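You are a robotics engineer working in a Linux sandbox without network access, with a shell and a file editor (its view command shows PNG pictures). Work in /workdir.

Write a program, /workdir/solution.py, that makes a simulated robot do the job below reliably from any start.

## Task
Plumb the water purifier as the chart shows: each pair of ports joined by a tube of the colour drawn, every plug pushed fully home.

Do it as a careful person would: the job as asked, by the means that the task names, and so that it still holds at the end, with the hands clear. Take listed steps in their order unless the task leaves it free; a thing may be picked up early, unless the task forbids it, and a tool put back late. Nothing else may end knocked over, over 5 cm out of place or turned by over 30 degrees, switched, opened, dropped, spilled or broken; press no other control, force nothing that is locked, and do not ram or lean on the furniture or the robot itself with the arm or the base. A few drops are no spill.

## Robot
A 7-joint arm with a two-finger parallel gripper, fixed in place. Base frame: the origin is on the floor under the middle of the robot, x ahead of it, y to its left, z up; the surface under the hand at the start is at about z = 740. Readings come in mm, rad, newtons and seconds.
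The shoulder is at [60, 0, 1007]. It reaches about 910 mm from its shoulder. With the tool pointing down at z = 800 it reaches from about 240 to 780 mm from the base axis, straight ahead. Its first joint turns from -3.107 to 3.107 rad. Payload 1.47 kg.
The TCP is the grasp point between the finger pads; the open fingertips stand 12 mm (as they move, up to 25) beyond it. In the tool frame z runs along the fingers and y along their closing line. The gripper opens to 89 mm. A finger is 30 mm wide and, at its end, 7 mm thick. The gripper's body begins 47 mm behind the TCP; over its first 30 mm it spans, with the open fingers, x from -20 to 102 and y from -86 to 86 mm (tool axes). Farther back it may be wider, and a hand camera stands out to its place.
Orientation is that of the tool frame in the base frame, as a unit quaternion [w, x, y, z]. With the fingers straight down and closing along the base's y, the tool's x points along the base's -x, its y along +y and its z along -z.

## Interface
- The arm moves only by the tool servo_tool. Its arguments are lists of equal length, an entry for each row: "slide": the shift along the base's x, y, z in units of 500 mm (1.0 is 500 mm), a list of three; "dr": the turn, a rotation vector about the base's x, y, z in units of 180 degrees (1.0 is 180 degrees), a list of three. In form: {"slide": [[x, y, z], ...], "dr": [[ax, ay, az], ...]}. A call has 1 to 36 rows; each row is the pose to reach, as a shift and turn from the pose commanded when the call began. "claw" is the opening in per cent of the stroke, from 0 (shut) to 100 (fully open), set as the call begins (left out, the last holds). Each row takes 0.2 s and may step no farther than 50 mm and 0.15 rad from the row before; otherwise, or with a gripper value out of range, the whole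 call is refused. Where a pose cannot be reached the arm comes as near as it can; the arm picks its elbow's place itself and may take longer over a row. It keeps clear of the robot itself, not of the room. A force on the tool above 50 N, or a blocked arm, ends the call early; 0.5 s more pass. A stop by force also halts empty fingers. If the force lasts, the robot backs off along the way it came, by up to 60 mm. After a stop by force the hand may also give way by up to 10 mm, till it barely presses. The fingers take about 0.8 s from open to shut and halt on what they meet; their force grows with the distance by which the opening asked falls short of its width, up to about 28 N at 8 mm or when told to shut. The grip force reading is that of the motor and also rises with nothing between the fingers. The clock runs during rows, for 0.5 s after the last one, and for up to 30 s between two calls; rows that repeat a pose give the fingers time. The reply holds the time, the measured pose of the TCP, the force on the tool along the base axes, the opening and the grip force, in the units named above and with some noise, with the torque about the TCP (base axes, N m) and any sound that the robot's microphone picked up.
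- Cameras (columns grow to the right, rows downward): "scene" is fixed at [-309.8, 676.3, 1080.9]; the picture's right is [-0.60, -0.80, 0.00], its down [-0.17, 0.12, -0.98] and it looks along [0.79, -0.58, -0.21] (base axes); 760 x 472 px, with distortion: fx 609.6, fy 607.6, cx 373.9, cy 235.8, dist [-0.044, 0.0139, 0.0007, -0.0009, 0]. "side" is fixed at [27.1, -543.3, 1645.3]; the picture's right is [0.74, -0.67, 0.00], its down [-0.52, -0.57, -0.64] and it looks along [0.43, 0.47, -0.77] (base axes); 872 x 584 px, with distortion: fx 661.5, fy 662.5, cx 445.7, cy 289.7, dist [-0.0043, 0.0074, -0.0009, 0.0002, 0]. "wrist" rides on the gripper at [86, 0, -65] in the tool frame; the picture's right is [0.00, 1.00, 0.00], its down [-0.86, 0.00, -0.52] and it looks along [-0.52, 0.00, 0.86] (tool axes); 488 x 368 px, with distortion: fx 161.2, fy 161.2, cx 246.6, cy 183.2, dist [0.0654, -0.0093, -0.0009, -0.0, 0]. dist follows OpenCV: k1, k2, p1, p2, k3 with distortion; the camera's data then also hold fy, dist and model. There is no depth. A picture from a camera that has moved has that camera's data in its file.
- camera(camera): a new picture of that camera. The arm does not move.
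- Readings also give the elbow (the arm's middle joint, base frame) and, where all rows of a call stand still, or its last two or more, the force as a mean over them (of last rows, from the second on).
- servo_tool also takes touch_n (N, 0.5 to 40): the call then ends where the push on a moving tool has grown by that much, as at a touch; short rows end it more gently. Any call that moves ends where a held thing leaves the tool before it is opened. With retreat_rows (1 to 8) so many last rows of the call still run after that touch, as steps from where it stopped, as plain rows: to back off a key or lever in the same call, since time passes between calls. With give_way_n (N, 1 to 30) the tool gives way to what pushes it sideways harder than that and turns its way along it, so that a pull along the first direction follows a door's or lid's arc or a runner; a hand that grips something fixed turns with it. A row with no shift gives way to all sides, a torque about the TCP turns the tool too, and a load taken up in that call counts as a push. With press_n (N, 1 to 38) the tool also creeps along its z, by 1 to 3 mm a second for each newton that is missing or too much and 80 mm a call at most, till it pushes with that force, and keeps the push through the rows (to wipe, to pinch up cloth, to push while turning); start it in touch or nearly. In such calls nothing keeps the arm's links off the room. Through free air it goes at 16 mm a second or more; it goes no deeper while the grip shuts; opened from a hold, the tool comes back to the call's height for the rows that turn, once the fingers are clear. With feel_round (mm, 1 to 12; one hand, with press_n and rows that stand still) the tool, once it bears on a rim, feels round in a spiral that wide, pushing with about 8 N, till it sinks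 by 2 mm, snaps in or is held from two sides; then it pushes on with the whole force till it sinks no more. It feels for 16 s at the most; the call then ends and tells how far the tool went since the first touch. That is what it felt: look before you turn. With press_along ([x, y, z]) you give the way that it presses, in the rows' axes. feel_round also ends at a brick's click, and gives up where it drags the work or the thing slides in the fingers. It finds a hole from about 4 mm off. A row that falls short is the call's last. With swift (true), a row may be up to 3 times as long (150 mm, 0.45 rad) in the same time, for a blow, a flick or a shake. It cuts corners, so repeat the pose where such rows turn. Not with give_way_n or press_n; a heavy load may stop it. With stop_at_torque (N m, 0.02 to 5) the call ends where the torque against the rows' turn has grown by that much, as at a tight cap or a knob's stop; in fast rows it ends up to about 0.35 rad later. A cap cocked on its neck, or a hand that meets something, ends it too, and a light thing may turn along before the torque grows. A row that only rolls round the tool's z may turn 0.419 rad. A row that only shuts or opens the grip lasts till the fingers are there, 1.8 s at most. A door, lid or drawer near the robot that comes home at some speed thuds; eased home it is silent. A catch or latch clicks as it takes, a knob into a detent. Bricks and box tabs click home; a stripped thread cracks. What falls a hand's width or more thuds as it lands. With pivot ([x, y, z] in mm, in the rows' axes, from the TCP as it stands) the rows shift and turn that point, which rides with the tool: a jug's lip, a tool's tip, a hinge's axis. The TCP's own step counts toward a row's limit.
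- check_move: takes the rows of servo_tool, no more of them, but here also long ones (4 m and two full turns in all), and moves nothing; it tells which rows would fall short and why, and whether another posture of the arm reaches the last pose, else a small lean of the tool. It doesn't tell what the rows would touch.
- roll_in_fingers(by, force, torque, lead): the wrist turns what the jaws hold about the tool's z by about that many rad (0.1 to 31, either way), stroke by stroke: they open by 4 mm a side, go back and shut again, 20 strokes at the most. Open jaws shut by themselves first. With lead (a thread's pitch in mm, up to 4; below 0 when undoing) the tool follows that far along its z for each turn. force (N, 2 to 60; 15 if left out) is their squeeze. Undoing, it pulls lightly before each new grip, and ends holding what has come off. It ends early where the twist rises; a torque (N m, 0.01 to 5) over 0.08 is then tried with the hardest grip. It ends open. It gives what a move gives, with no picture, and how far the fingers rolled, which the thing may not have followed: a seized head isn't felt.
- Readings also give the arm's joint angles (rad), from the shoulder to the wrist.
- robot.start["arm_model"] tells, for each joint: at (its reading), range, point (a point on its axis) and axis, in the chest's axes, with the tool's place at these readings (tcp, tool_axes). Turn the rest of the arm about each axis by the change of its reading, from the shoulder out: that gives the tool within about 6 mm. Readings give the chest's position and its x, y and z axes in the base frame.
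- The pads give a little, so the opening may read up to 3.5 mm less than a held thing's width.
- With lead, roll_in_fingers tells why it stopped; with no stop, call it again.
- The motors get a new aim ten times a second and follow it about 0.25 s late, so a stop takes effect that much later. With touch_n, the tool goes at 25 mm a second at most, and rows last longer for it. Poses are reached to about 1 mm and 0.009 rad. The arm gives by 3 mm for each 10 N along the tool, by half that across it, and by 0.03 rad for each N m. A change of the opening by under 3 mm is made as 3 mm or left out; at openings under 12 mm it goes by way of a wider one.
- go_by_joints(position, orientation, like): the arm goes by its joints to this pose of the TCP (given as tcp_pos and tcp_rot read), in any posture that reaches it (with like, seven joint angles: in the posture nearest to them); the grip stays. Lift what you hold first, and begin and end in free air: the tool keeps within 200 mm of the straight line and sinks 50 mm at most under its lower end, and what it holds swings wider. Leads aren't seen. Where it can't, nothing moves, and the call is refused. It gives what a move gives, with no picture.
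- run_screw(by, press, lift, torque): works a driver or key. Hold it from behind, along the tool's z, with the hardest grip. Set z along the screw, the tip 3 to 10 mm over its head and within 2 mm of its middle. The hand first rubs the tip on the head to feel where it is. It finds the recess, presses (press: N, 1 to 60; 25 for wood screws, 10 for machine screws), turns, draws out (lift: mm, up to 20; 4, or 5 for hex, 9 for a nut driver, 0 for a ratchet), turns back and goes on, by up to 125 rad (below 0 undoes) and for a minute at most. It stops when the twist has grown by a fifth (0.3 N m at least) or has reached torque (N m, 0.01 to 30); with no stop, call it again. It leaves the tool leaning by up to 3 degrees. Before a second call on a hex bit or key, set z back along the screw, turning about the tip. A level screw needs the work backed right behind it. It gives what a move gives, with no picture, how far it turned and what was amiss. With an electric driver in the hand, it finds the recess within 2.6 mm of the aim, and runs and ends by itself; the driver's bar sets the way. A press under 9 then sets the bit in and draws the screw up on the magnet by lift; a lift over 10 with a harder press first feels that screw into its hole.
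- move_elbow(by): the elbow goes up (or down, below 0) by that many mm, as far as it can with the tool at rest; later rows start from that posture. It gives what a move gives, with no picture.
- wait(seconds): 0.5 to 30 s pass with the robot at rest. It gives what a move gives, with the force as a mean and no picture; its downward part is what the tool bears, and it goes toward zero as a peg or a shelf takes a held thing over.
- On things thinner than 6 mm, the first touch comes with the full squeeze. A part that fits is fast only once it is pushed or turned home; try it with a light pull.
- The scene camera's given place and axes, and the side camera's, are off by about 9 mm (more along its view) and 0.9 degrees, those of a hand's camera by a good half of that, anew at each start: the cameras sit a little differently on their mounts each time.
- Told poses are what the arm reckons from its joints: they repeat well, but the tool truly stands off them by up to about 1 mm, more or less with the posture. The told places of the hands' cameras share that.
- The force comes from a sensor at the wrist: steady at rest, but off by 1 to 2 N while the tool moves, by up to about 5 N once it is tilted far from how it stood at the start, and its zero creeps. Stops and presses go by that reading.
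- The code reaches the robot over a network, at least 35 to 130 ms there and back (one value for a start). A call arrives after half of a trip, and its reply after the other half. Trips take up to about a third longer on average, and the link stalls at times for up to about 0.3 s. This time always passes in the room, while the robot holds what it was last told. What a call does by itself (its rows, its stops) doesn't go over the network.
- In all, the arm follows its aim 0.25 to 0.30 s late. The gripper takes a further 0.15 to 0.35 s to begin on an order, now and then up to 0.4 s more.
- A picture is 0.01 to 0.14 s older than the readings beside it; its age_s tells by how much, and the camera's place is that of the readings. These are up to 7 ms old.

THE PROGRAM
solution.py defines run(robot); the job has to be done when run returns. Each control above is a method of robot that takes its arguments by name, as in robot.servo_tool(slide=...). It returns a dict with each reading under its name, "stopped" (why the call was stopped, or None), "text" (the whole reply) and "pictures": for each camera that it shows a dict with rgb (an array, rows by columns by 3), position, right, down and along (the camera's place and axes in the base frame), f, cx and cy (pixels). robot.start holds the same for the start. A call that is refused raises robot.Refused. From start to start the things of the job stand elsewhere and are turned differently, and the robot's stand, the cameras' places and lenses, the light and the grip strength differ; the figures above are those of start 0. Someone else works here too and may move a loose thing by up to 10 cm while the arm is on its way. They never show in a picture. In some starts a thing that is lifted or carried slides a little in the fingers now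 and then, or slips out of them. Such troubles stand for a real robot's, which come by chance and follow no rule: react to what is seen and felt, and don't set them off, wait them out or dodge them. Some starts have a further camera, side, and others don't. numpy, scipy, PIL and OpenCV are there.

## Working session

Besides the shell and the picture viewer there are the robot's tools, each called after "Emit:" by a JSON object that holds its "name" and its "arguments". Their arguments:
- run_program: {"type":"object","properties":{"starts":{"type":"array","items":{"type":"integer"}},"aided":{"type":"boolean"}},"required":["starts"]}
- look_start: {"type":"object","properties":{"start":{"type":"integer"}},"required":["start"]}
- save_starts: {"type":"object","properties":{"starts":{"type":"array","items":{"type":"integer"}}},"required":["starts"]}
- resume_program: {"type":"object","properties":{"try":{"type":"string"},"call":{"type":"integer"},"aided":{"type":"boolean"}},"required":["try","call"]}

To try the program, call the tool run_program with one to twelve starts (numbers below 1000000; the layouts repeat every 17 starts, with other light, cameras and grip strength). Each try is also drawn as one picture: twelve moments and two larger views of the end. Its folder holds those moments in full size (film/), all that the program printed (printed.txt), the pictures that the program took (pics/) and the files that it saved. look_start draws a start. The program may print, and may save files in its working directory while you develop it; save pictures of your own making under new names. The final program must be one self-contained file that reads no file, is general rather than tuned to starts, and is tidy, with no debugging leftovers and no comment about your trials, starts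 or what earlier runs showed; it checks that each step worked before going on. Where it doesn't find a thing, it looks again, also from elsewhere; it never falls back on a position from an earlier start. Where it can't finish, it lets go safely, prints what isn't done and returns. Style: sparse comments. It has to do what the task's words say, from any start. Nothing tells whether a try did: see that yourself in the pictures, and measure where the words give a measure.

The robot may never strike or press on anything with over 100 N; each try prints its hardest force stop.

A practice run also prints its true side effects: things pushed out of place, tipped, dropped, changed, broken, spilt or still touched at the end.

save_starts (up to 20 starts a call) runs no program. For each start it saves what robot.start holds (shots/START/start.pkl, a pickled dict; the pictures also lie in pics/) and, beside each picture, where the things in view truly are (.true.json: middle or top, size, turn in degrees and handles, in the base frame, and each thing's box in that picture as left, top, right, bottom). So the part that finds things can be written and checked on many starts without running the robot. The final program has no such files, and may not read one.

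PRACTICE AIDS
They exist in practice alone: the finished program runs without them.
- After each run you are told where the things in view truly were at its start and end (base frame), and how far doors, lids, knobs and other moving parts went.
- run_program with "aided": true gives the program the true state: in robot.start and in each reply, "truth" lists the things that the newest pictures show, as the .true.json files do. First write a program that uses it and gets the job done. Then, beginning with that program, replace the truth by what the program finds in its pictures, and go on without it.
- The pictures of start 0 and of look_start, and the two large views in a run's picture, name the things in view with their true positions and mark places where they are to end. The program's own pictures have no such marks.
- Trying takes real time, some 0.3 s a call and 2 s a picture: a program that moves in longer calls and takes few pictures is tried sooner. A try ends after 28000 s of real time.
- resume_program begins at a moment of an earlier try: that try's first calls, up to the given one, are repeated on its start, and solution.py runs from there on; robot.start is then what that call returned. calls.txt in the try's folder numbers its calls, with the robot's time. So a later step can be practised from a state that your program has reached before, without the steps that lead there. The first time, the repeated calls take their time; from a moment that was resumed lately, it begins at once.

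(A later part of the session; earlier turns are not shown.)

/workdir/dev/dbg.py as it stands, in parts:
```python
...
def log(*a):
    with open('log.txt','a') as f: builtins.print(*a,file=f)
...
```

Emit:
{"name": "run_program", "arguments": {"starts": [68,75,76,69,71,81], "aided": true}}

```text
start 68: the program ran to its end; ended at 922 s after 565 calls; force stops 1, the hardest at 50 N; side effects: none; picture: runs/024_start68/film.png
truly, at the start (base frame, mm): red tube middle [455.0, 270.0, 745.0]; red tube plug middle [331.0, 270.0, 747.0], turned -90.0 degrees; red tube plug middle [579.0, 270.0, 747.0], turned -90.0 degrees; white tube middle [443.0, -273.0, 749.0]; white tube plug middle [320.0, -291.0, 747.0], turned 99.0 degrees; white tube plug middle [564.0, -245.0, 747.0], turned 85.0 degrees; white tube middle [524.0, 342.0, 745.0]; white tube plug middle [401.0, 321.0, 747.0], turned -81.0 degrees; white tube plug middle [647.0, 364.0, 747.0], turned -80.0 degrees; white tube middle [409.0, 348.0, 747.0]; white tube plug middle [288.0, 317.0, 747.0], turned -76.0 degrees; white tube plug middle [529.0, 381.0, 747.0], turned -74.0 degrees; blue tube middle [449.0, -329.0, 745.0]; blue tube plug middle [324.0, -334.0, 747.0], turned -88.0 degrees; blue tube plug middle [573.0, -325.0, 747.0], turned -88.0 degrees; blue tube middle [478.0, 371.0, 746.0]
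truly, at the end (base frame, mm): red tube middle [332.0, 171.0, 879.0]; red tube plug middle [327.0, 205.0, 812.0], turned -167.0 degrees; red tube plug middle [339.0, 136.0, 812.0], turned -176.0 degrees; white tube middle [369.0, -114.0, 878.0]; white tube plug middle [405.0, -109.0, 812.0], turned 94.0 degrees; white tube plug middle [334.0, -108.0, 812.0], turned 89.0 degrees; white tube middle [488.0, 168.0, 879.0]; white tube plug middle [497.0, 202.0, 812.0], turned -171.0 degrees; white tube plug middle [479.0, 134.0, 812.0], turned -180.0 degrees; white tube middle [400.0, 171.0, 879.0]; white tube plug middle [393.0, 204.0, 812.0], turned 174.0 degrees; white tube plug middle [409.0, 135.0, 812.0], turned -173.0 degrees; blue tube middle [508.0, -119.0, 877.0]; blue tube plug middle [545.0, -111.0, 812.0], turned -146.0 degrees; blue tube plug middle [474.0, -110.0, 812.0], turned -36.0 degrees; blue tube middle [555.0, 168.0, 879.0]
retrying: a move ended early: None
retrying: the free plug was not seen clearly
retrying: the tube's free end had swung out of reach
retrying: injected drop
retrying: injected seat failure
retrying: injected drop

start 75: the program ran to its end; ended at 920 s after 575 calls; force stops 2, the hardest at 50 N; side effects: none; picture: runs/024_start75/film.png
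truly, at the start (base frame, mm): red tube middle [484.0, 266.0, 745.0]; red tube plug middle [359.0, 259.0, 747.0], turned -87.0 degrees; red tube plug middle [608.0, 272.0, 747.0], turned -87.0 degrees; white tube middle [552.0, -275.0, 745.0]; white tube plug middle [428.0, -286.0, 747.0], turned -85.0 degrees; white tube plug middle [676.0, -264.0, 747.0], turned -85.0 degrees; white tube middle [435.0, 315.0, 745.0]; white tube plug middle [310.0, 314.0, 747.0], turned -90.0 degrees; white tube plug middle [559.0, 316.0, 747.0], turned -90.0 degrees; white tube middle [553.0, 382.0, 745.0]; white tube plug middle [429.0, 374.0, 747.0], turned -86.0 degrees; white tube plug middle [677.0, 389.0, 747.0], turned -86.0 degrees; blue tube middle [443.0, -313.0, 745.0]; blue tube plug middle [320.0, -325.0, 747.0], turned -84.0 degrees; blue tube plug middle [567.0, -301.0, 747.0], turned -85.0 degrees; blue tube middle [433.0, 417.0, 745.0]
truly, at the end (base frame, mm): red tube middle [373.0, 159.0, 879.0]; red tube plug middle [368.0, 193.0, 812.0], turned 170.0 degrees; red tube plug middle [378.0, 124.0, 812.0], turned -145.0 degrees; white tube middle [401.0, -132.0, 877.0]; white tube plug middle [437.0, -123.0, 812.0], turned -171.0 degrees; white tube plug middle [367.0, -120.0, 812.0], turned -4.0 degrees; white tube middle [527.0, 153.0, 879.0]; white tube plug middle [538.0, 185.0, 812.0], turned 153.0 degrees; white tube plug middle [518.0, 117.0, 812.0], turned 179.0 degrees; white tube middle [442.0, 157.0, 879.0]; white tube plug middle [434.0, 190.0, 812.0], turned -155.0 degrees; white tube plug middle [448.0, 121.0, 812.0], turned 178.0 degrees; blue tube middle [542.0, -133.0, 878.0]; blue tube plug middle [577.0, -129.0, 812.0], turned -160.0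 degrees; blue tube plug middle [507.0, -126.0, 812.0], turned -2.0 degrees; blue tube middle [596.0, 149.0, 879.0]
retrying: injected seat failure
retrying: injected drop
retrying: injected drop

start 76: the program ran to its end; ended at 2093 s after 1544 calls; force stops 1, the hardest at 50 N; side effects: none; picture: runs/024_start76/film.png
truly, at the start (base frame, mm): red tube middle [518.0, 310.0, 745.0]; red tube plug middle [394.0, 320.0, 747.0], turned -95.0 degrees; red tube plug middle [642.0, 299.0, 747.0], turned -95.0 degrees; white tube middle [563.0, -227.0, 745.0]; white tube plug middle [439.0, -217.0, 747.0], turned -95.0 degrees; white tube plug middle [687.0, -237.0, 747.0], turned -95.0 degrees; white tube middle [584.0, 380.0, 745.0]; white tube plug middle [462.0, 355.0, 747.0], turned -78.0 degrees; white tube plug middle [706.0, 405.0, 747.0], turned -78.0 degrees; white tube middle [482.0, 399.0, 745.0]; white tube plug middle [360.0, 378.0, 747.0], turned -80.0 degrees; white tube plug middle [605.0, 420.0, 747.0], turned -80.0 degrees; blue tube middle [506.0, -273.0, 745.0]; blue tube plug middle [382.0, -262.0, 747.0], turned -95.0 degrees; blue tube plug middle [630.0, -284.0, 747.0], turned -95.0 degrees; blue tube middle [515.0, 511.0, 745.0]
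truly, at the end (base frame, mm): red tube middle [373.0, 214.0, 891.0]; red tube plug middle [367.0, 249.0, 857.0], turned -160.0 degrees; red tube plug middle [380.0, 159.0, 812.0], turned 179.0 degrees; white tube middle [424.0, -93.0, 877.0]; white tube plug middle [460.0, -82.0, 812.0], turned -172.0 degrees; white tube plug middle [389.0, -85.0, 812.0], turned -2.0 degrees; white tube middle [449.0, 205.0, 877.0]; white tube plug middle [430.0, 229.0, 812.0], turned -150.0 degrees; white tube plug middle [450.0, 162.0, 812.0], turned -174.0 degrees; white tube middle [525.0, 201.0, 879.0]; white tube plug middle [534.0, 234.0, 812.0], turned -176.0 degrees; white tube plug middle [520.0, 164.0, 812.0], turned 173.0 degrees; blue tube middle [564.0, -85.0, 878.0]; blue tube plug middle [600.0, -76.0, 812.0], turned 171.0 degrees; blue tube plug middle [529.0, -79.0, 812.0], turned 4.0 degrees; blue tube middle [552.0, 515.0, 745.0]
retrying: injected seat failure
retrying: the free plug was not seen clearly
retrying: the tube's free end had swung out of reach
retrying: injected drop
retrying: the free plug was not seen clearly
retrying: the free plug was not seen clearly
retrying: the tube's free end had swung out of reach
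retrying: the tube's free end had swung out of reach
retrying: a move ended early: stopped in row 5: the held thing left the tool; the commanded pose is now the measured one
retrying: the plug did not go in
retrying: the plug did not go in
retrying: the plug did not go in
retrying: the free plug was not seen clearly
retrying: the free plug was not seen clearly
retrying: the free plug was not seen clearly
retrying: a move ended early: stopped in row 5: the held thing left the tool; the commanded pose is now the measured one
retrying: a move ended early: stopped in row 4: the held thing left the tool; the commanded pose is now the measured one
retrying: the plug did not go in
not done: the red tube from SEDIMENT IN to SUPPLY
not done: the blue tube from TASTE OUT to FAUCET

start 69: the program ran to its end; ended at 1844 s after 1188 calls; force stops 15, the hardest at 50 N; side effects: none; picture: runs/024_start69/film.png
truly, at the start (base frame, mm): red tube middle [472.0, 391.0, 748.0]; red tube plug middle [358.0, 342.0, 752.0], turned -65.0 degrees; red tube plug middle [579.0, 454.0, 747.0], turned -58.0 degrees; white tube middle [415.0, -153.0, 745.0]; white tube plug middle [290.0, -151.0, 747.0], turned -91.0 degrees; white tube plug middle [539.0, -155.0, 747.0], turned -91.0 degrees; white tube middle [413.0, 379.0, 745.0]; white tube plug middle [290.0, 394.0, 747.0], turned -95.0 degrees; white tube plug middle [535.0, 355.0, 747.0], turned -103.0 degrees; white tube middle [375.0, 477.0, 745.0]; white tube plug middle [251.0, 479.0, 747.0], turned -91.0 degrees; white tube plug middle [500.0, 475.0, 747.0], turned -91.0 degrees; blue tube middle [539.0, -270.0, 752.0]; blue tube plug middle [429.0, -327.0, 747.0], turned 177.0 degrees; blue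 tube plug middle [647.0, -208.0, 747.0], turned 49.0 degrees; blue tube middle [497.0, 537.0, 745.0]
truly, at the end (base frame, mm): red tube middle [427.0, 381.0, 775.0]; red tube plug middle [331.0, 447.0, 747.0], turned -97.0 degrees; red tube plug middle [514.0, 299.0, 806.0], turned -134.0 degrees; white tube middle [156.0, -47.0, 52.0]; white tube plug middle [154.0, -171.0, 54.0], turned -180.0 degrees; white tube plug middle [160.0, 78.0, 54.0], turned 177.0 degrees; white tube middle [414.0, 390.0, 745.0]; white tube plug middle [289.0, 397.0, 747.0], turned -93.0 degrees; white tube plug middle [538.0, 385.0, 747.0], turned -93.0 degrees; white tube middle [338.0, 309.0, 880.0]; white tube plug middle [329.0, 343.0, 813.0], turned -152.0 degrees; white tube plug middle [347.0, 275.0, 812.0], turned 179.0 degrees; blue tube middle [454.0, 29.0, 878.0]; blue tube plug middle [420.0, 33.0, 812.0], turned 111.0 degrees; blue tube plug middle [491.0, 34.0, 812.0], turned 65.0 degrees; blue tube middle [498.0, 323.0, 876.0]
retrying: injected drop
retrying: injected drop
retrying: injected drop
retrying: the plug is not in its port
retrying: the free plug was not seen clearly
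retrying: the tube's free end had swung out of reach
retrying: the tube's free end had swung out of reach
retrying: the fingers closed to 5 mm
retrying: the tube's free end had swung out of reach
retrying: the plug did not go in
retrying: a move ended early: stopped in row 2: the force on the tool passed its limit at 50 N (the readings are from after the stop); the commanded pose is now the measured one
retrying: the tube's free end had swung out of reach
retrying: the plug is not in its port
retrying: a move ended early: None
retrying: a move ended early: stopped in row 1: the arm was blocked (arm near the robot's body); the commanded pose is now the measured one
retrying: a move ended early: None
retrying: a tube cannot be reached
retrying: the plug did not go in
retrying: a tube cannot be reached
retrying: a move ended early: None
retrying: the tube's free end had swung out of reach
retrying: a move ended early: None
retrying: a tube cannot be reached
retrying: the tube's free end had swung out of reach
retrying: a move ended early: None
retrying: a move ended early: None
not done: the white tube from SEDIMENT OUT to CARBON IN
not done: the red tube from SEDIMENT IN to SUPPLY
not done: the white tube from MEMBRANE IN to PUMP OUT
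not done: the blue tube from TASTE OUT to FAUCET

start 71: the program ran to its end; ended at 1032 s after 692 calls; force stops 4, the hardest at 50 N; side effects: purifier plug sediment in on the floor; picture: runs/024_start71/film.png
truly, at the start (base frame, mm): red tube middle [481.0, 220.0, 745.0]; red tube plug middle [357.0, 228.0, 747.0], turned -94.0 degrees; red tube plug middle [605.0, 211.0, 747.0], turned -94.0 degrees; white tube middle [544.0, -325.0, 745.0]; white tube plug middle [420.0, -336.0, 747.0], turned -85.0 degrees; white tube plug middle [668.0, -314.0, 747.0], turned -85.0 degrees; white tube middle [562.0, 229.0, 745.0]; white tube plug middle [438.0, 242.0, 747.0], turned -96.0 degrees; white tube plug middle [686.0, 216.0, 747.0], turned -96.0 degrees; white tube middle [485.0, 365.0, 747.0]; white tube plug middle [370.0, 319.0, 747.0], turned -68.0 degrees; white tube plug middle [598.0, 419.0, 747.0], turned -58.0 degrees; blue tube middle [618.0, -358.0, 745.0]; blue tube plug middle [494.0, -358.0, 747.0], turned -90.0 degrees; blue tube plug middle [743.0, -358.0, 747.0], turned -90.0 degrees; blue tube middle [592.0, 397.0, 745.0]
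truly, at the end (base frame, mm): red tube middle [138.0, 153.0, 87.0]; red tube plug middle [69.0, 88.0, 168.0], turned -99.0 degrees; white tube middle [463.0, -177.0, 878.0]; white tube plug middle [498.0, -169.0, 812.0], turned -143.0 degrees; white tube plug middle [428.0, -172.0, 812.0], turned 1.0 degrees; white tube middle [480.0, 110.0, 879.0]; white tube plug middle [469.0, 143.0, 812.0], turned -150.0 degrees; white tube plug middle [489.0, 75.0, 812.0], turned -171.0 degrees; white tube middle [563.0, 111.0, 878.0]; white tube plug middle [574.0, 146.0, 812.0], turned -5.0 degrees; white tube plug middle [559.0, 77.0, 812.0], turned -21.0 degrees; blue tube middle [602.0, -172.0, 878.0]; blue tube plug middle [638.0, -164.0, 812.0], turned 177.0 degrees; blue tube plug middle [568.0, -166.0, 812.0], turned 4.0 degrees; blue tube middle [634.0, 115.0, 879.0]; blue tube plug middle [639.0, 149.0, 812.0], turned 172.0 degrees
retrying: injected seat failure
retrying: injected drop
retrying: the plug did not go in
retrying: injected drop
retrying: the free plug was not seen clearly
not done: the red tube from SEDIMENT IN to SUPPLY

start 81: the program ran to its end; ended at 947 s after 546 calls; force stops 2, the hardest at 50 N; side effects: none; picture: runs/024_start81/film.png
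truly, at the start (base frame, mm): red tube middle [459.0, 279.0, 745.0]; red tube plug middle [334.0, 281.0, 747.0], turned -91.0 degrees; red tube plug middle [583.0, 277.0, 747.0], turned -91.0 degrees; white tube middle [437.0, -279.0, 745.0]; white tube plug middle [313.0, -287.0, 747.0], turned -87.0 degrees; white tube plug middle [561.0, -272.0, 747.0], turned -87.0 degrees; white tube middle [351.0, 301.0, 745.0]; white tube plug middle [231.0, 271.0, 747.0], turned -76.0 degrees; white tube plug middle [472.0, 332.0, 747.0], turned -76.0 degrees; white tube middle [475.0, 389.0, 745.0]; white tube plug middle [351.0, 390.0, 747.0], turned -91.0 degrees; white tube plug middle [600.0, 393.0, 747.0], turned -87.0 degrees; blue tube middle [480.0, -335.0, 745.0]; blue tube plug middle [356.0, -350.0, 747.0], turned -81.0 degrees; blue tube plug middle [604.0, -330.0, 747.0], turned -90.0 degrees; blue tube middle [508.0, 422.0, 745.0]
truly, at the end (base frame, mm): red tube middle [252.0, 141.0, 879.0]; red tube plug middle [261.0, 107.0, 812.0], turned 35.0 degrees; red tube plug middle [245.0, 174.0, 812.0], turned 6.0 degrees; white tube middle [307.0, -144.0, 877.0]; white tube plug middle [343.0, -133.0, 812.0], turned -172.0 degrees; white tube plug middle [273.0, -137.0, 812.0], turned -12.0 degrees; white tube middle [322.0, 145.0, 879.0]; white tube plug middle [311.0, 178.0, 813.0], turned -150.0 degrees; white tube plug middle [331.0, 110.0, 812.0], turned -174.0 degrees; white tube middle [407.0, 148.0, 879.0]; white tube plug middle [401.0, 113.0, 812.0], turned 37.0 degrees; white tube plug middle [415.0, 183.0, 812.0], turned -20.0 degrees; blue tube middle [447.0, -136.0, 878.0]; blue tube plug middle [483.0, -127.0, 812.0], turned 153.0 degrees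; blue tube plug middle [413.0, -130.0, 812.0], turned 9.0 degrees; blue tube middle [475.0, 152.0, 879.0]
retrying: injected seat failure
retrying: the free plug was not seen clearly
retrying: the tube's free end had swung out of reach
retrying: the tube's free end had swung out of reach
retrying: injected drop
retrying: the arm cannot follow the way to the port
retrying: injected seat failure
retrying: the arm cannot follow the way to the port
```

```bash
cd /workdir; cat > dev/ev.sh <<'EOF'
#!/bin/bash
awk '{if ($1+0>0) n=$1+0} /^(PLUMB|SECOND|AGAIN|STEER|LAYOUT|PRINT|FAULT )/{print n, $0}' /workdir/runs/$1/log.txt | sed -e "s/'//g; s/ cpu [0-9]*//; s/PRINT retrying:/!/; s/, /,/g; s/stopped in row//" | cut -c1-${W:-100}
EOF
chmod +x dev/ev.sh; for s in 76 71; do echo == $s; dev/ev.sh 024_start$s; done
```

```text
== 76
23 PLUMB (black,DRAIN,RESTRICTOR OUT) cost 0 at [ 610. -377.  746.] grip 18 heading 91
45 SECOND (black,DRAIN,RESTRICTOR OUT)
58 FAULT seat2 RESTRICTOR OUT
60 ! injected seat failure
63 SECOND (black,DRAIN,RESTRICTOR OUT)
74 ! the free plug was not seen clearly
76 SECOND (black,DRAIN,RESTRICTOR OUT)
85 STEER DRAIN -27
89 ! the tubes free end had swung out of reach
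91 SECOND (black,DRAIN,RESTRICTOR OUT)
129 PLUMB (black,WASTE,RESTRICTOR IN) cost 0 at [ 684. -341.  746.] grip -9 heading 91
154 SECOND (black,WASTE,RESTRICTOR IN)
186 PLUMB (blue,MEMBRANE OUT,TASTE IN) cost 0 at [ 624. -280.  746.] grip -4 heading 91
207 SECOND (blue,MEMBRANE OUT,TASTE IN)
241 PLUMB (white,SEDIMENT OUT,CARBON IN) cost 8 at [ 681. -233.  746.] grip 4 heading 91
266 SECOND (white,SEDIMENT OUT,CARBON IN)
277 FAULT mid SEDIMENT OUT
281 ! injected drop
284 SECOND (white,SEDIMENT OUT,CARBON IN)
289 ! the free plug was not seen clearly
291 SECOND (white,SEDIMENT OUT,CARBON IN)
325 PLUMB (white,CARBON OUT,PUMP IN) cost 0 at [699. 407. 746.] grip 12 heading -89
347 SECOND (white,CARBON OUT,PUMP IN)
376 PLUMB (white,MEMBRANE IN,PUMP OUT) cost 0 at [598. 423. 746.] grip 9 heading -89
397 FAULT inward MEMBRANE IN
397 STEER MEMBRANE IN 91
401 SECOND (white,MEMBRANE IN,PUMP OUT)
421 ! the free plug was not seen clearly
424 SECOND (white,MEMBRANE IN,PUMP OUT)
440 STEER MEMBRANE IN -164
444 ! the tubes free end had swung out of reach
446 SECOND (white,MEMBRANE IN,PUMP OUT)
459 STEER MEMBRANE IN 148
463 ! the tubes free end had swung out of reach
465 SECOND (white,MEMBRANE IN,PUMP OUT)
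517 PLUMB (blue,TASTE OUT,FAUCET) cost 0 at [631. 528. 746.] grip 7 heading -89
523 FAULT carry TASTE OUT
524 ! a move ended early:  5: the held thing left the tool; the commanded pose is now the measured o
529 PLUMB (red,SEDIMENT IN,SUPPLY) cost 8 at [634. 303. 746.] grip -24 heading -89
667 SECOND (red,SEDIMENT IN,SUPPLY)
790 ! the plug did not go in
793 SECOND (red,SEDIMENT IN,SUPPLY)
945 ! the plug did not go in
948 SECOND (red,SEDIMENT IN,SUPPLY)
1197 ! the plug did not go in
1200 SECOND (red,SEDIMENT IN,SUPPLY)
1217 ! the free plug was not seen clearly
1219 SECOND (red,SEDIMENT IN,SUPPLY)
1237 ! the free plug was not seen clearly
1240 SECOND (red,SEDIMENT IN,SUPPLY)
1258 ! the free plug was not seen clearly
1263 PLUMB (blue,TASTE OUT,FAUCET) cost 0 at [647. 527. 746.] grip 6 heading -89
1270 ! a move ended early:  5: the held thing left the tool; the commanded pose is now the measured 
1275 PLUMB (blue,TASTE OUT,FAUCET) cost 1 at [660. 528. 746.] grip 6 heading -89
1282 ! a move ended early:  4: the held thing left the tool; the commanded pose is now the measured 
1285 SECOND (red,SEDIMENT IN,SUPPLY)
1536 ! the plug did not go in
1544 PRINT not done: the red tube from SEDIMENT IN to SUPPLY
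1544 PRINT not done: the blue tube from TASTE OUT to FAUCET
== 71
23 PLUMB (black,DRAIN,RESTRICTOR OUT) cost 0 at [ 597. -473.  747.] grip 7 heading 92
30 FAULT seat1 DRAIN
31 ! injected seat failure
36 PLUMB (black,WASTE,RESTRICTOR IN) cost 1 at [ 738. -422.  747.] grip 4 heading 92
62 SECOND (black,WASTE,RESTRICTOR IN)
95 PLUMB (blue,MEMBRANE OUT,TASTE IN) cost 1 at [ 737. -356.  747.] grip 1 heading 92
117 SECOND (blue,MEMBRANE OUT,TASTE IN)
156 PLUMB (black,DRAIN,RESTRICTOR OUT) cost 25 at [ 595. -467.  747.] grip 13 heading 92
178 SECOND (black,DRAIN,RESTRICTOR OUT)
209 PLUMB (white,SEDIMENT OUT,CARBON IN) cost 3 at [ 661. -313.  747.] grip 5 heading 92
231 FAULT inward SEDIMENT OUT
231 STEER SEDIMENT OUT 272
235 SECOND (white,SEDIMENT OUT,CARBON IN)
263 PLUMB (white,CARBON OUT,PUMP IN) cost 8 at [679. 217. 747.] grip -26 heading -88
284 SECOND (white,CARBON OUT,PUMP IN)
313 PLUMB (red,SEDIMENT IN,SUPPLY) cost 34 at [364. 228. 747.] grip 185 heading -88
319 FAULT carry SEDIMENT IN
322 ! injected drop
326 PLUMB (white,MEMBRANE IN,PUMP OUT) cost 15 at [377. 322. 747.] grip -137 heading -88
475 ! the plug did not go in
482 PLUMB (white,MEMBRANE IN,PUMP OUT) cost 0 at [557. 471. 747.] grip 39 heading -58
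504 SECOND (white,MEMBRANE IN,PUMP OUT)
516 FAULT above PUMP OUT
518 ! injected drop
521 SECOND (white,MEMBRANE IN,PUMP OUT)
534 ! the free plug was not seen clearly
536 SECOND (white,MEMBRANE IN,PUMP OUT)
583 PLUMB (blue,TASTE OUT,FAUCET) cost 0 at [708. 400. 747.] grip 1 heading -88
605 SECOND (blue,TASTE OUT,FAUCET)
692 PRINT not done: the red tube from SEDIMENT IN to SUPPLY
```

```bash
cd /workdir && ls && cat dev/build.sh && wc -l src/*.py
```

```text
__pycache__
dev
pics
runs
shots
solution.py
src
start0
tmp
#!/bin/bash
# usage: dev/build.sh LIMIT  (dev build)   |  dev/build.sh final
cd /workdir
if [ "$1" = final ]; then cat src/*.py > solution.py; else (cat src/*.py dev/dbg.py; echo "LIMIT=${1:-8}"; cat ${2:-dev/wrap.py}) > solution.py; fi
python -m py_compile solution.py && echo built
  254 src/a_core.py
  127 src/b_ports.py
  276 src/c_tubes.py
  180 src/d_room.py
  636 src/e_job.py
 1473 total
```

```bash
cd /workdir && cat src/a_core.py src/b_ports.py
```

```text
"""Plumbs the water purifier: eight tubes, each plug seated in its port and pushed home.

A pose is [x, y, z, heading, tilt]: the hand's camera lies toward `heading`, and the fingers
lean that way by `tilt`. Lengths are in mm, angles in rad.
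"""
import collections
import itertools

import cv2
import numpy as np
from scipy import ndimage
from scipy.optimize import least_squares, minimize
from scipy.spatial.transform import Rotation

UP = np.array([0.0, 0.0, 1.0])
DEG = np.pi / 180
CAMERA = (88.0, 0.0, -68.0)


class Setback(Exception):
    """A step did not work; the caller looks again and retries."""


def unit(v):
    return v / np.linalg.norm(v, axis=-1, keepdims=True)


def wrap(angle):
    return (angle + np.pi) % (2 * np.pi) - np.pi


def ramp(value, low, high):
    return np.clip((value - low) / (high - low), 0, 1)


def level(angle):
    return np.stack([np.cos(angle), np.sin(angle), np.zeros_like(angle)], -1)


def bearing(v):
    return np.arctan2(v[..., 1], v[..., 0])


def span(v):
    return np.hypot(v[..., 0], v[..., 1])


def axes_of(heading, tilt):
    h, c, s = level(heading), np.cos(tilt), np.sin(tilt)
    x, z = h * c + UP * s, h * s - UP * c
    return np.column_stack([x, np.cross(z, x), z])


def pose_with(in_tool, at, heading, tilt, near=None):
    """The pose that brings a point of the tool to `at`, unwound to the heading `near` or the wrist's middle."""
    tcp = at - axes_of(heading, tilt) @ np.asarray(in_tool, float)
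    near = bearing(tcp) if near is None else near
    return np.r_[tcp, near + wrap(heading - near), tilt]


def point_of(pose, in_tool):
    return pose[:3] + np.asarray(in_tool, float) @ axes_of(*pose[3:]).T


def shifted(pose, by):
    return pose + np.r_[by, 0, 0]


def between(a, b, step=45.0, turn=0.125, about=(0, 0, 0)):
    """Poses from a (left out) to b, along which the tool's point `about` goes straight."""
    p, q = point_of(a, about), point_of(b, about)
    swing = np.linalg.norm(b[3:] - a[3:])
    way = np.linalg.norm(q - p) + swing * np.linalg.norm(about)
    count = int(max(1, np.ceil(way / step), np.ceil(swing / turn)))
    poses = []
    for u in np.arange(1, count + 1) / count:
        angles = a[3:] + (b[3:] - a[3:]) * u
        poses.append(np.r_[p + (q - p) * u - axes_of(*angles) @ np.asarray(about, float), angles])
    return poses


class Arm:
    def __init__(self, robot):
        self.robot = robot
        self.reply = robot.start
        self.pose = np.zeros(5)
        self.pose[3] = bearing(np.array(self.reply["tcp_pos"])) - self.reply["joint angles"][6]
        self.mount, self.snaps = np.zeros(6), 0
        self.sync()

    @property
    def tcp(self):
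        return np.array(self.reply["tcp_pos"], float)

    @property
    def axes(self):
        return Rotation.from_quat(np.roll(self.reply["tcp_rot"], -1)).as_matrix()

    @property
    def force(self):
        return np.array(self.reply["force"], float)

    @property
    def width(self):
        return self.reply["gripper_width"]

    def sync(self):
        """Takes the measured pose as the commanded one."""
        self.commanded = self.axes
        heading = bearing(self.commanded[:, 1]) + np.pi / 2
        heading = self.pose[3] + wrap(heading - self.pose[3])
        z = self.commanded[:, 2]
        self.pose = np.r_[self.tcp, heading, np.arctan2(z @ level(heading), -z[2])]

    def rows(self, poses):
        roll = Rotation.from_matrix(axes_of(*self.pose[3:]).T @ self.commanded).as_rotvec()
        turns = []
        for i, pose in enumerate(poses):
            left = max(0.0, 1 - 0.02 * (i + 1) / (np.linalg.norm(roll) + 1e-9))
            turns.append(axes_of(*pose[3:]) @ Rotation.from_rotvec(roll * left).as_matrix())
        halves = [np.zeros(3)]
        for R in turns:
            short = Rotation.from_matrix(R @ self.commanded.T).as_rotvec() / np.pi
            halves.append(min(short, short - 2 * unit(short + 1e-12), key=lambda v: np.linalg.norm(v - halves[-1])))
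        return turns, dict(slide=[((pose[:3] - self.pose[:3]) / 500).tolist() for pose in poses],
                           dr=[v.tolist() for v in halves[1:]])

    def follow(self, poses, **options):
        """Runs through the poses; returns why it stopped, or None."""
        poses = list(poses)
        while poses:
            poses = between(self.pose, poses[0]) + poses[1:]
            turned = [np.linalg.norm(pose[3:] - self.pose[3:]) > 2.9 for pose in poses[:36]]
            count = turned.index(True) if any(turned) else len(turned)
            part, poses = poses[:count], poses[count:]
            turns, rows = self.rows(part)
            try:
                self.reply = self.robot.servo_tool(**rows, **options)
            except self.robot.Refused as refusal:
                raise Setback(f"a move was refused: {refusal}")
            self.snaps += "snap" in self.reply["text"]
            self.pose, self.commanded = np.array(part[-1], float), turns[-1]
            off = np.linalg.norm(self.tcp - self.pose[:3])
            twist = Rotation.from_matrix(self.axes @ self.commanded.T).magnitude()
            if self.reply["stopped"] or "press_n" in options or off > 2 or twist > 0.02:
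                self.sync()
            if self.reply["stopped"]:
                return self.reply["stopped"]
        return None

    def route(self, *poses, **spacing):
        steps = []
        for a, b in zip((self.pose,) + poses, poses):
            steps += between(a, b, **spacing)
        return steps

    def move(self, *poses, **options):
        return self.follow(self.route(*poses), **options)

    def hurry(self, *poses, **options):
        steps = self.route(*poses, step=80, turn=0.25)
        return self.follow(steps + steps[-1:], swift=True, **options)

    def rest(self, rows, **options):
        return self.follow([self.pose] * rows, **options)

    def repose(self, joints):
        """Takes another posture at the same pose."""
        turn = np.roll(Rotation.from_matrix(axes_of(*self.pose[3:])).as_quat(), 1)
        try:
            self.reply = self.robot.go_by_joints(position=self.pose[:3].tolist(), orientation=turn.tolist(),
                                                 like=joints.tolist())
        except self.robot.Refused:
            self.reply = self.robot.move_elbow(by=150)
        self.sync()

    def look(self):
        picture = self.robot.camera(camera="wrist")["pictures"]["wrist"]
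        return View(picture, self.mount, self.tcp, self.axes, self.width)


class View:
    """A picture of the wrist camera; `mount` corrects the camera's told place and axes."""

    def __init__(self, picture, mount, tcp, axes, opening):
        self.rgb = np.asarray(picture["rgb"], np.float32)
        self.told_place = np.array(picture["position"], float)
        self.told_axes = np.column_stack([picture["right"], picture["down"], picture["along"]])
        self.focal = np.array([picture["f"], picture.get("fy", picture["f"])])
        self.centre = np.array([picture["cx"], picture["cy"]])
        self.dist = np.array(picture.get("dist", np.zeros(5)), float)
        self.set_mount(mount)
        self.tcp, self.tool = tcp, axes
        self.clear = self.beside_hand(tcp, axes, opening)

    def set_mount(self, mount):
        self.place = self.told_place + self.told_axes @ mount[:3]
        self.axes = self.told_axes @ Rotation.from_rotvec(mount[3:]).as_matrix()

    def pixels(self, q):
        depth = np.maximum(q[..., 2], 1e-3)
        x, y = q[..., 0] / depth, q[..., 1] / depth
        r = np.minimum(x * x + y * y, 6)
        k1, k2, p1, p2, k3 = self.dist
        gain = 1 + r * (k1 + r * (k2 + r * k3))
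        x, y = np.clip(x, -3, 3), np.clip(y, -3, 3)
        return self.centre + self.focal * np.stack([x * gain + 2 * p1 * x * y + p2 * (r + 2 * x * x),
                                                    y * gain + 2 * p2 * x * y + p1 * (r + 2 * y * y)], -1)

    def project(self, points):
        return self.pixels((points - self.place) @ self.axes)

    def beside_hand(self, tcp, axes, opening):
        """1 where the picture is not taken up by the hand itself."""
        clear = np.ones(self.rgb.shape[:2], np.uint8)
        w, back = opening / 2, 13 * (opening / 89) ** 2
        boxes = [((-20, 32), (-56, 56), (-50, -44))]
        for side in (-1, 1):
            boxes.append(((-17, 17), (side * (w - 1.5), side * (w + 10)), (-24 - back, 28 - back)))
            boxes.append(((-17, 17), (side * (w - 1.5), side * (w + 19)), (-32 - back, 12 - back)))
            boxes.append(((-10, 12), (side * w, side * (w + 54)), (-50, -24 - back)))
        for box in boxes:
            self.blank(clear, tcp + np.array(list(itertools.product(*box))) @ axes.T)
        return clear.astype(np.float32)

    def blank(self, image, corners):
        cv2.fillConvexPoly(image, cv2.convexHull(self.project(corners).astype(np.int32)), 0)

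    def sample(self, image, points):
        uv = self.project(points).astype(np.float32)
        flat = uv.reshape(-1, 2)
        padded = np.resize(flat, (-(-len(flat) // 1000), 1000, 2))
        values = cv2.remap(image, padded, None, cv2.INTER_LINEAR, borderMode=cv2.BORDER_CONSTANT)
        return values.reshape((-1,) + image.shape[2:])[:len(flat)].reshape(uv.shape[:-1] + image.shape[2:])


class Grid:
    """A level raster of the base frame: rows run along x, columns along y."""

    def __init__(self, centre, half_x, half_y, pitch):
        self.origin = np.array([centre[0] - half_x, centre[1] - half_y])
        self.pitch, self.z = pitch, centre[2]
        self.shape = (int(2 * half_x / pitch) + 1, int(2 * half_y / pitch) + 1)
        self.points = self.at(np.moveaxis(np.indices(self.shape), 0, -1))

    def at(self, cells):
        xy = self.origin + np.asarray(cells) * self.pitch
        return np.concatenate([xy, np.full(xy.shape[:-1] + (1,), self.z)], -1)

    def read(self, image, points, outside=0.0):
        cells = (points[..., :2] - self.origin) / self.pitch
        return ndimage.map_coordinates(image, np.moveaxis(cells, -1, 0), order=1, cval=outside)


PORT_ROWS = (("SUPPLY", "PUMP IN", "PUMP OUT", "FAUCET"),
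             ("SEDIMENT IN", "CARBON OUT", "MEMBRANE IN", "TASTE OUT"),
             ("SEDIMENT OUT", "CARBON IN", "MEMBRANE OUT", "TASTE IN"),
             ("DRAIN", "RESTRICTOR OUT", "WASTE", "RESTRICTOR IN"))
# Where these ports stand on the purifier's plate: ahead of its middle + 1j * to the left of it.
PORT_PATTERN = np.array([-118 + 190j, -52 + 190j, 52 + 190j, 118 + 190j,
                         -105 + 122j, -35 + 122j, 35 + 122j, 105 + 122j,
                         -105 - 122j, -35 - 122j, 35 - 122j, 105 - 122j,
                         -105 - 195j, -22 - 195j, 35 - 168j, 112 - 195j])
POST_HEIGHT = 67.0
TABLE_ABOUT = 740.0


def find_holes(view, centre, half_x, half_y):
    """Port holes at the height of `centre`: dark spots within an evenly light ring."""
    grid = Grid(centre, half_x, half_y, 0.8)
    shade = view.sample(view.rgb, grid.points).min(-1)
    seen = ndimage.minimum_filter(view.sample(view.clear, grid.points), 21) > 0.9
    offsets = np.moveaxis(np.indices((23, 23)) - 11, 0, -1) * grid.pitch
    radius, sector = span(offsets), ((bearing(offsets) + np.pi) / (np.pi / 4)).astype(int) % 8

    def mean_over(mask):
        return cv2.filter2D(shade, -1, (mask / mask.sum()).astype(np.float32))

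    ring = np.array([mean_over((radius > 6) & (radius < 8.5) & (sector == k)) for k in range(8)])
    score = (ring.min(0) - mean_over(radius < 3) - 0.5 * np.ptp(ring, axis=0)) / (ring.mean(0) + 20) * seen
    holes = []
    for i, j in np.argwhere((score == ndimage.maximum_filter(score, 25)) & (score > 0.25)):
        patch = Grid(grid.at([i, j]), 8, 8, 0.4)
        tone = view.sample(view.rgb, patch.points).min(-1)
        spot = grid.at([i, j])
        for _ in range(3):
            weight = np.clip(0.85 * ring[:, i, j].mean() - tone, 0, None) * (span(patch.points - spot) < 6)
            spot = np.tensordot(weight, patch.points, 2) / max(weight.sum(), 1e-6)
        holes.append(spot)
    return np.array(holes).reshape(-1, 3)


def hole_beside(view, port, sideways):
    """Where a port's hole shows in a view from the side, and how clearly."""
    steps = np.arange(-4, 4.1, 0.25)
    spots = (port + steps[:, None, None] * sideways + steps[:, None] * UP).reshape(-1, 3)
    round_ = level(np.arange(12) * 30 * DEG)
    core, ring = (view.sample(view.rgb, spots[:, None] + radius * round_).min(-1) for radius in (2, 7.2))
    score = (ring.mean(1) - core.mean(1) - 0.5 * ring.std(1)) / (ring.mean(1) + 20)
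    best = score > score.max() - 0.02
    return spots[best].mean(0), score.max()


def places_of(plate):
    """The ports of a plate at (x, y, height of the ports, turn)."""
    xy = plate[0] + 1j * plate[1] + np.exp(1j * plate[3]) * PORT_PATTERN
    return np.c_[xy.real, xy.imag, np.full(len(xy), plate[2])]


def match_plate(holes):
    """The plate whose ports fall on most of these holes, and on how many."""
    best = (0, None)
    for turn, hole in itertools.product(np.arange(-45, 46, 1.5) * DEG, holes):
        places = places_of([0, 0, hole[2], turn])
        shifts = hole - places
        apart = span(shifts[:, None, None] + places[:, None] - holes).min(-1)
        count = ramp(apart, 24, 6).sum(1)
        if count.max() > best[0]:
            best = (count.max(), np.r_[shifts[np.argmax(count), :2], hole[2], turn])
    return best


def adjust(views, plate, mount):
    """Fits the camera's mount and the plate's place to the holes seen in all views."""
    for reach in (22, 8, 4):
        seen, places = [], places_of(plate)
        for view in views:
            view.set_mount(mount)
            holes = find_holes(view, plate[:3], *(np.ptp(places, axis=0)[:2] / 2 + 50))
            if len(holes):
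                apart = span(holes[:, None] - places[None])
                near = apart.min(0) < reach
                seen.append((view, np.flatnonzero(near), view.project(holes[apart.argmin(0)[near]])))

        def misses(x):
            parts = [x[:6] / [25, 25, 35, 0.05, 0.05, 0.05]]
            for view, which, pixels in seen:
                view.set_mount(x[:6])
                parts.append((view.project(places_of(x[6:])[which]) - pixels).ravel())
            return np.concatenate(parts)

        fit = least_squares(misses, np.r_[mount, plate], loss="soft_l1", f_scale=0.3,
                            x_scale=[1, 1, 1, 0.005, 0.005, 0.005, 1, 1, 1, 0.005])
        mount, plate = fit.x[:6], fit.x[6:]
    for view in views:
        view.set_mount(mount)
    if len(fit.fun) < 100 or np.median(np.abs(fit.fun)) > 0.6:
        raise Setback("the ports were not seen clearly")
    return plate, mount


def survey(arm, aside):
    """Finds the ports and calibrates the wrist camera on them."""
    holes, views = np.zeros((0, 3)), []
    for x, y in ((490, 30), (400, 30), (490, 220), (490, -180), (600, 30)):
        spot = np.array([x, y + aside, TABLE_ABOUT + POST_HEIGHT])
        arm.hurry(pose_with(CAMERA, spot + UP * 310, 0.0, 24 * DEG), claw=0)
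        views.append(arm.look())
        holes = np.vstack([holes, find_holes(views[-1], spot, 330, 480)])
        count, plate = match_plate(holes)
        if count > 10.5:
            break
    else:
        raise Setback("the purifier's ports were not found")
    for side, middle in zip((1, -1), places_of(plate).reshape(2, 8, 3).mean(1)):
        for beside, above, heading, tilt in ((-70, 185, 80, 38), (0, 200, 0, 10), (-50, 125, -80, -20), (150, 225, -90, 12)):
            arm.hurry(pose_with(CAMERA, middle + [0, side * beside + aside, above], side * heading * DEG, tilt * DEG))
            views.append(arm.look())
    plate, arm.mount = adjust(views, plate, arm.mount)
    return dict(zip(sum(PORT_ROWS, ()), places_of(plate))), views


def find_ports(arm):
    for aside in (0, 30):
        try:
            return survey(arm, aside)
        except Setback as setback:
            print("looking again:", setback)
    return survey(arm, -30)
```

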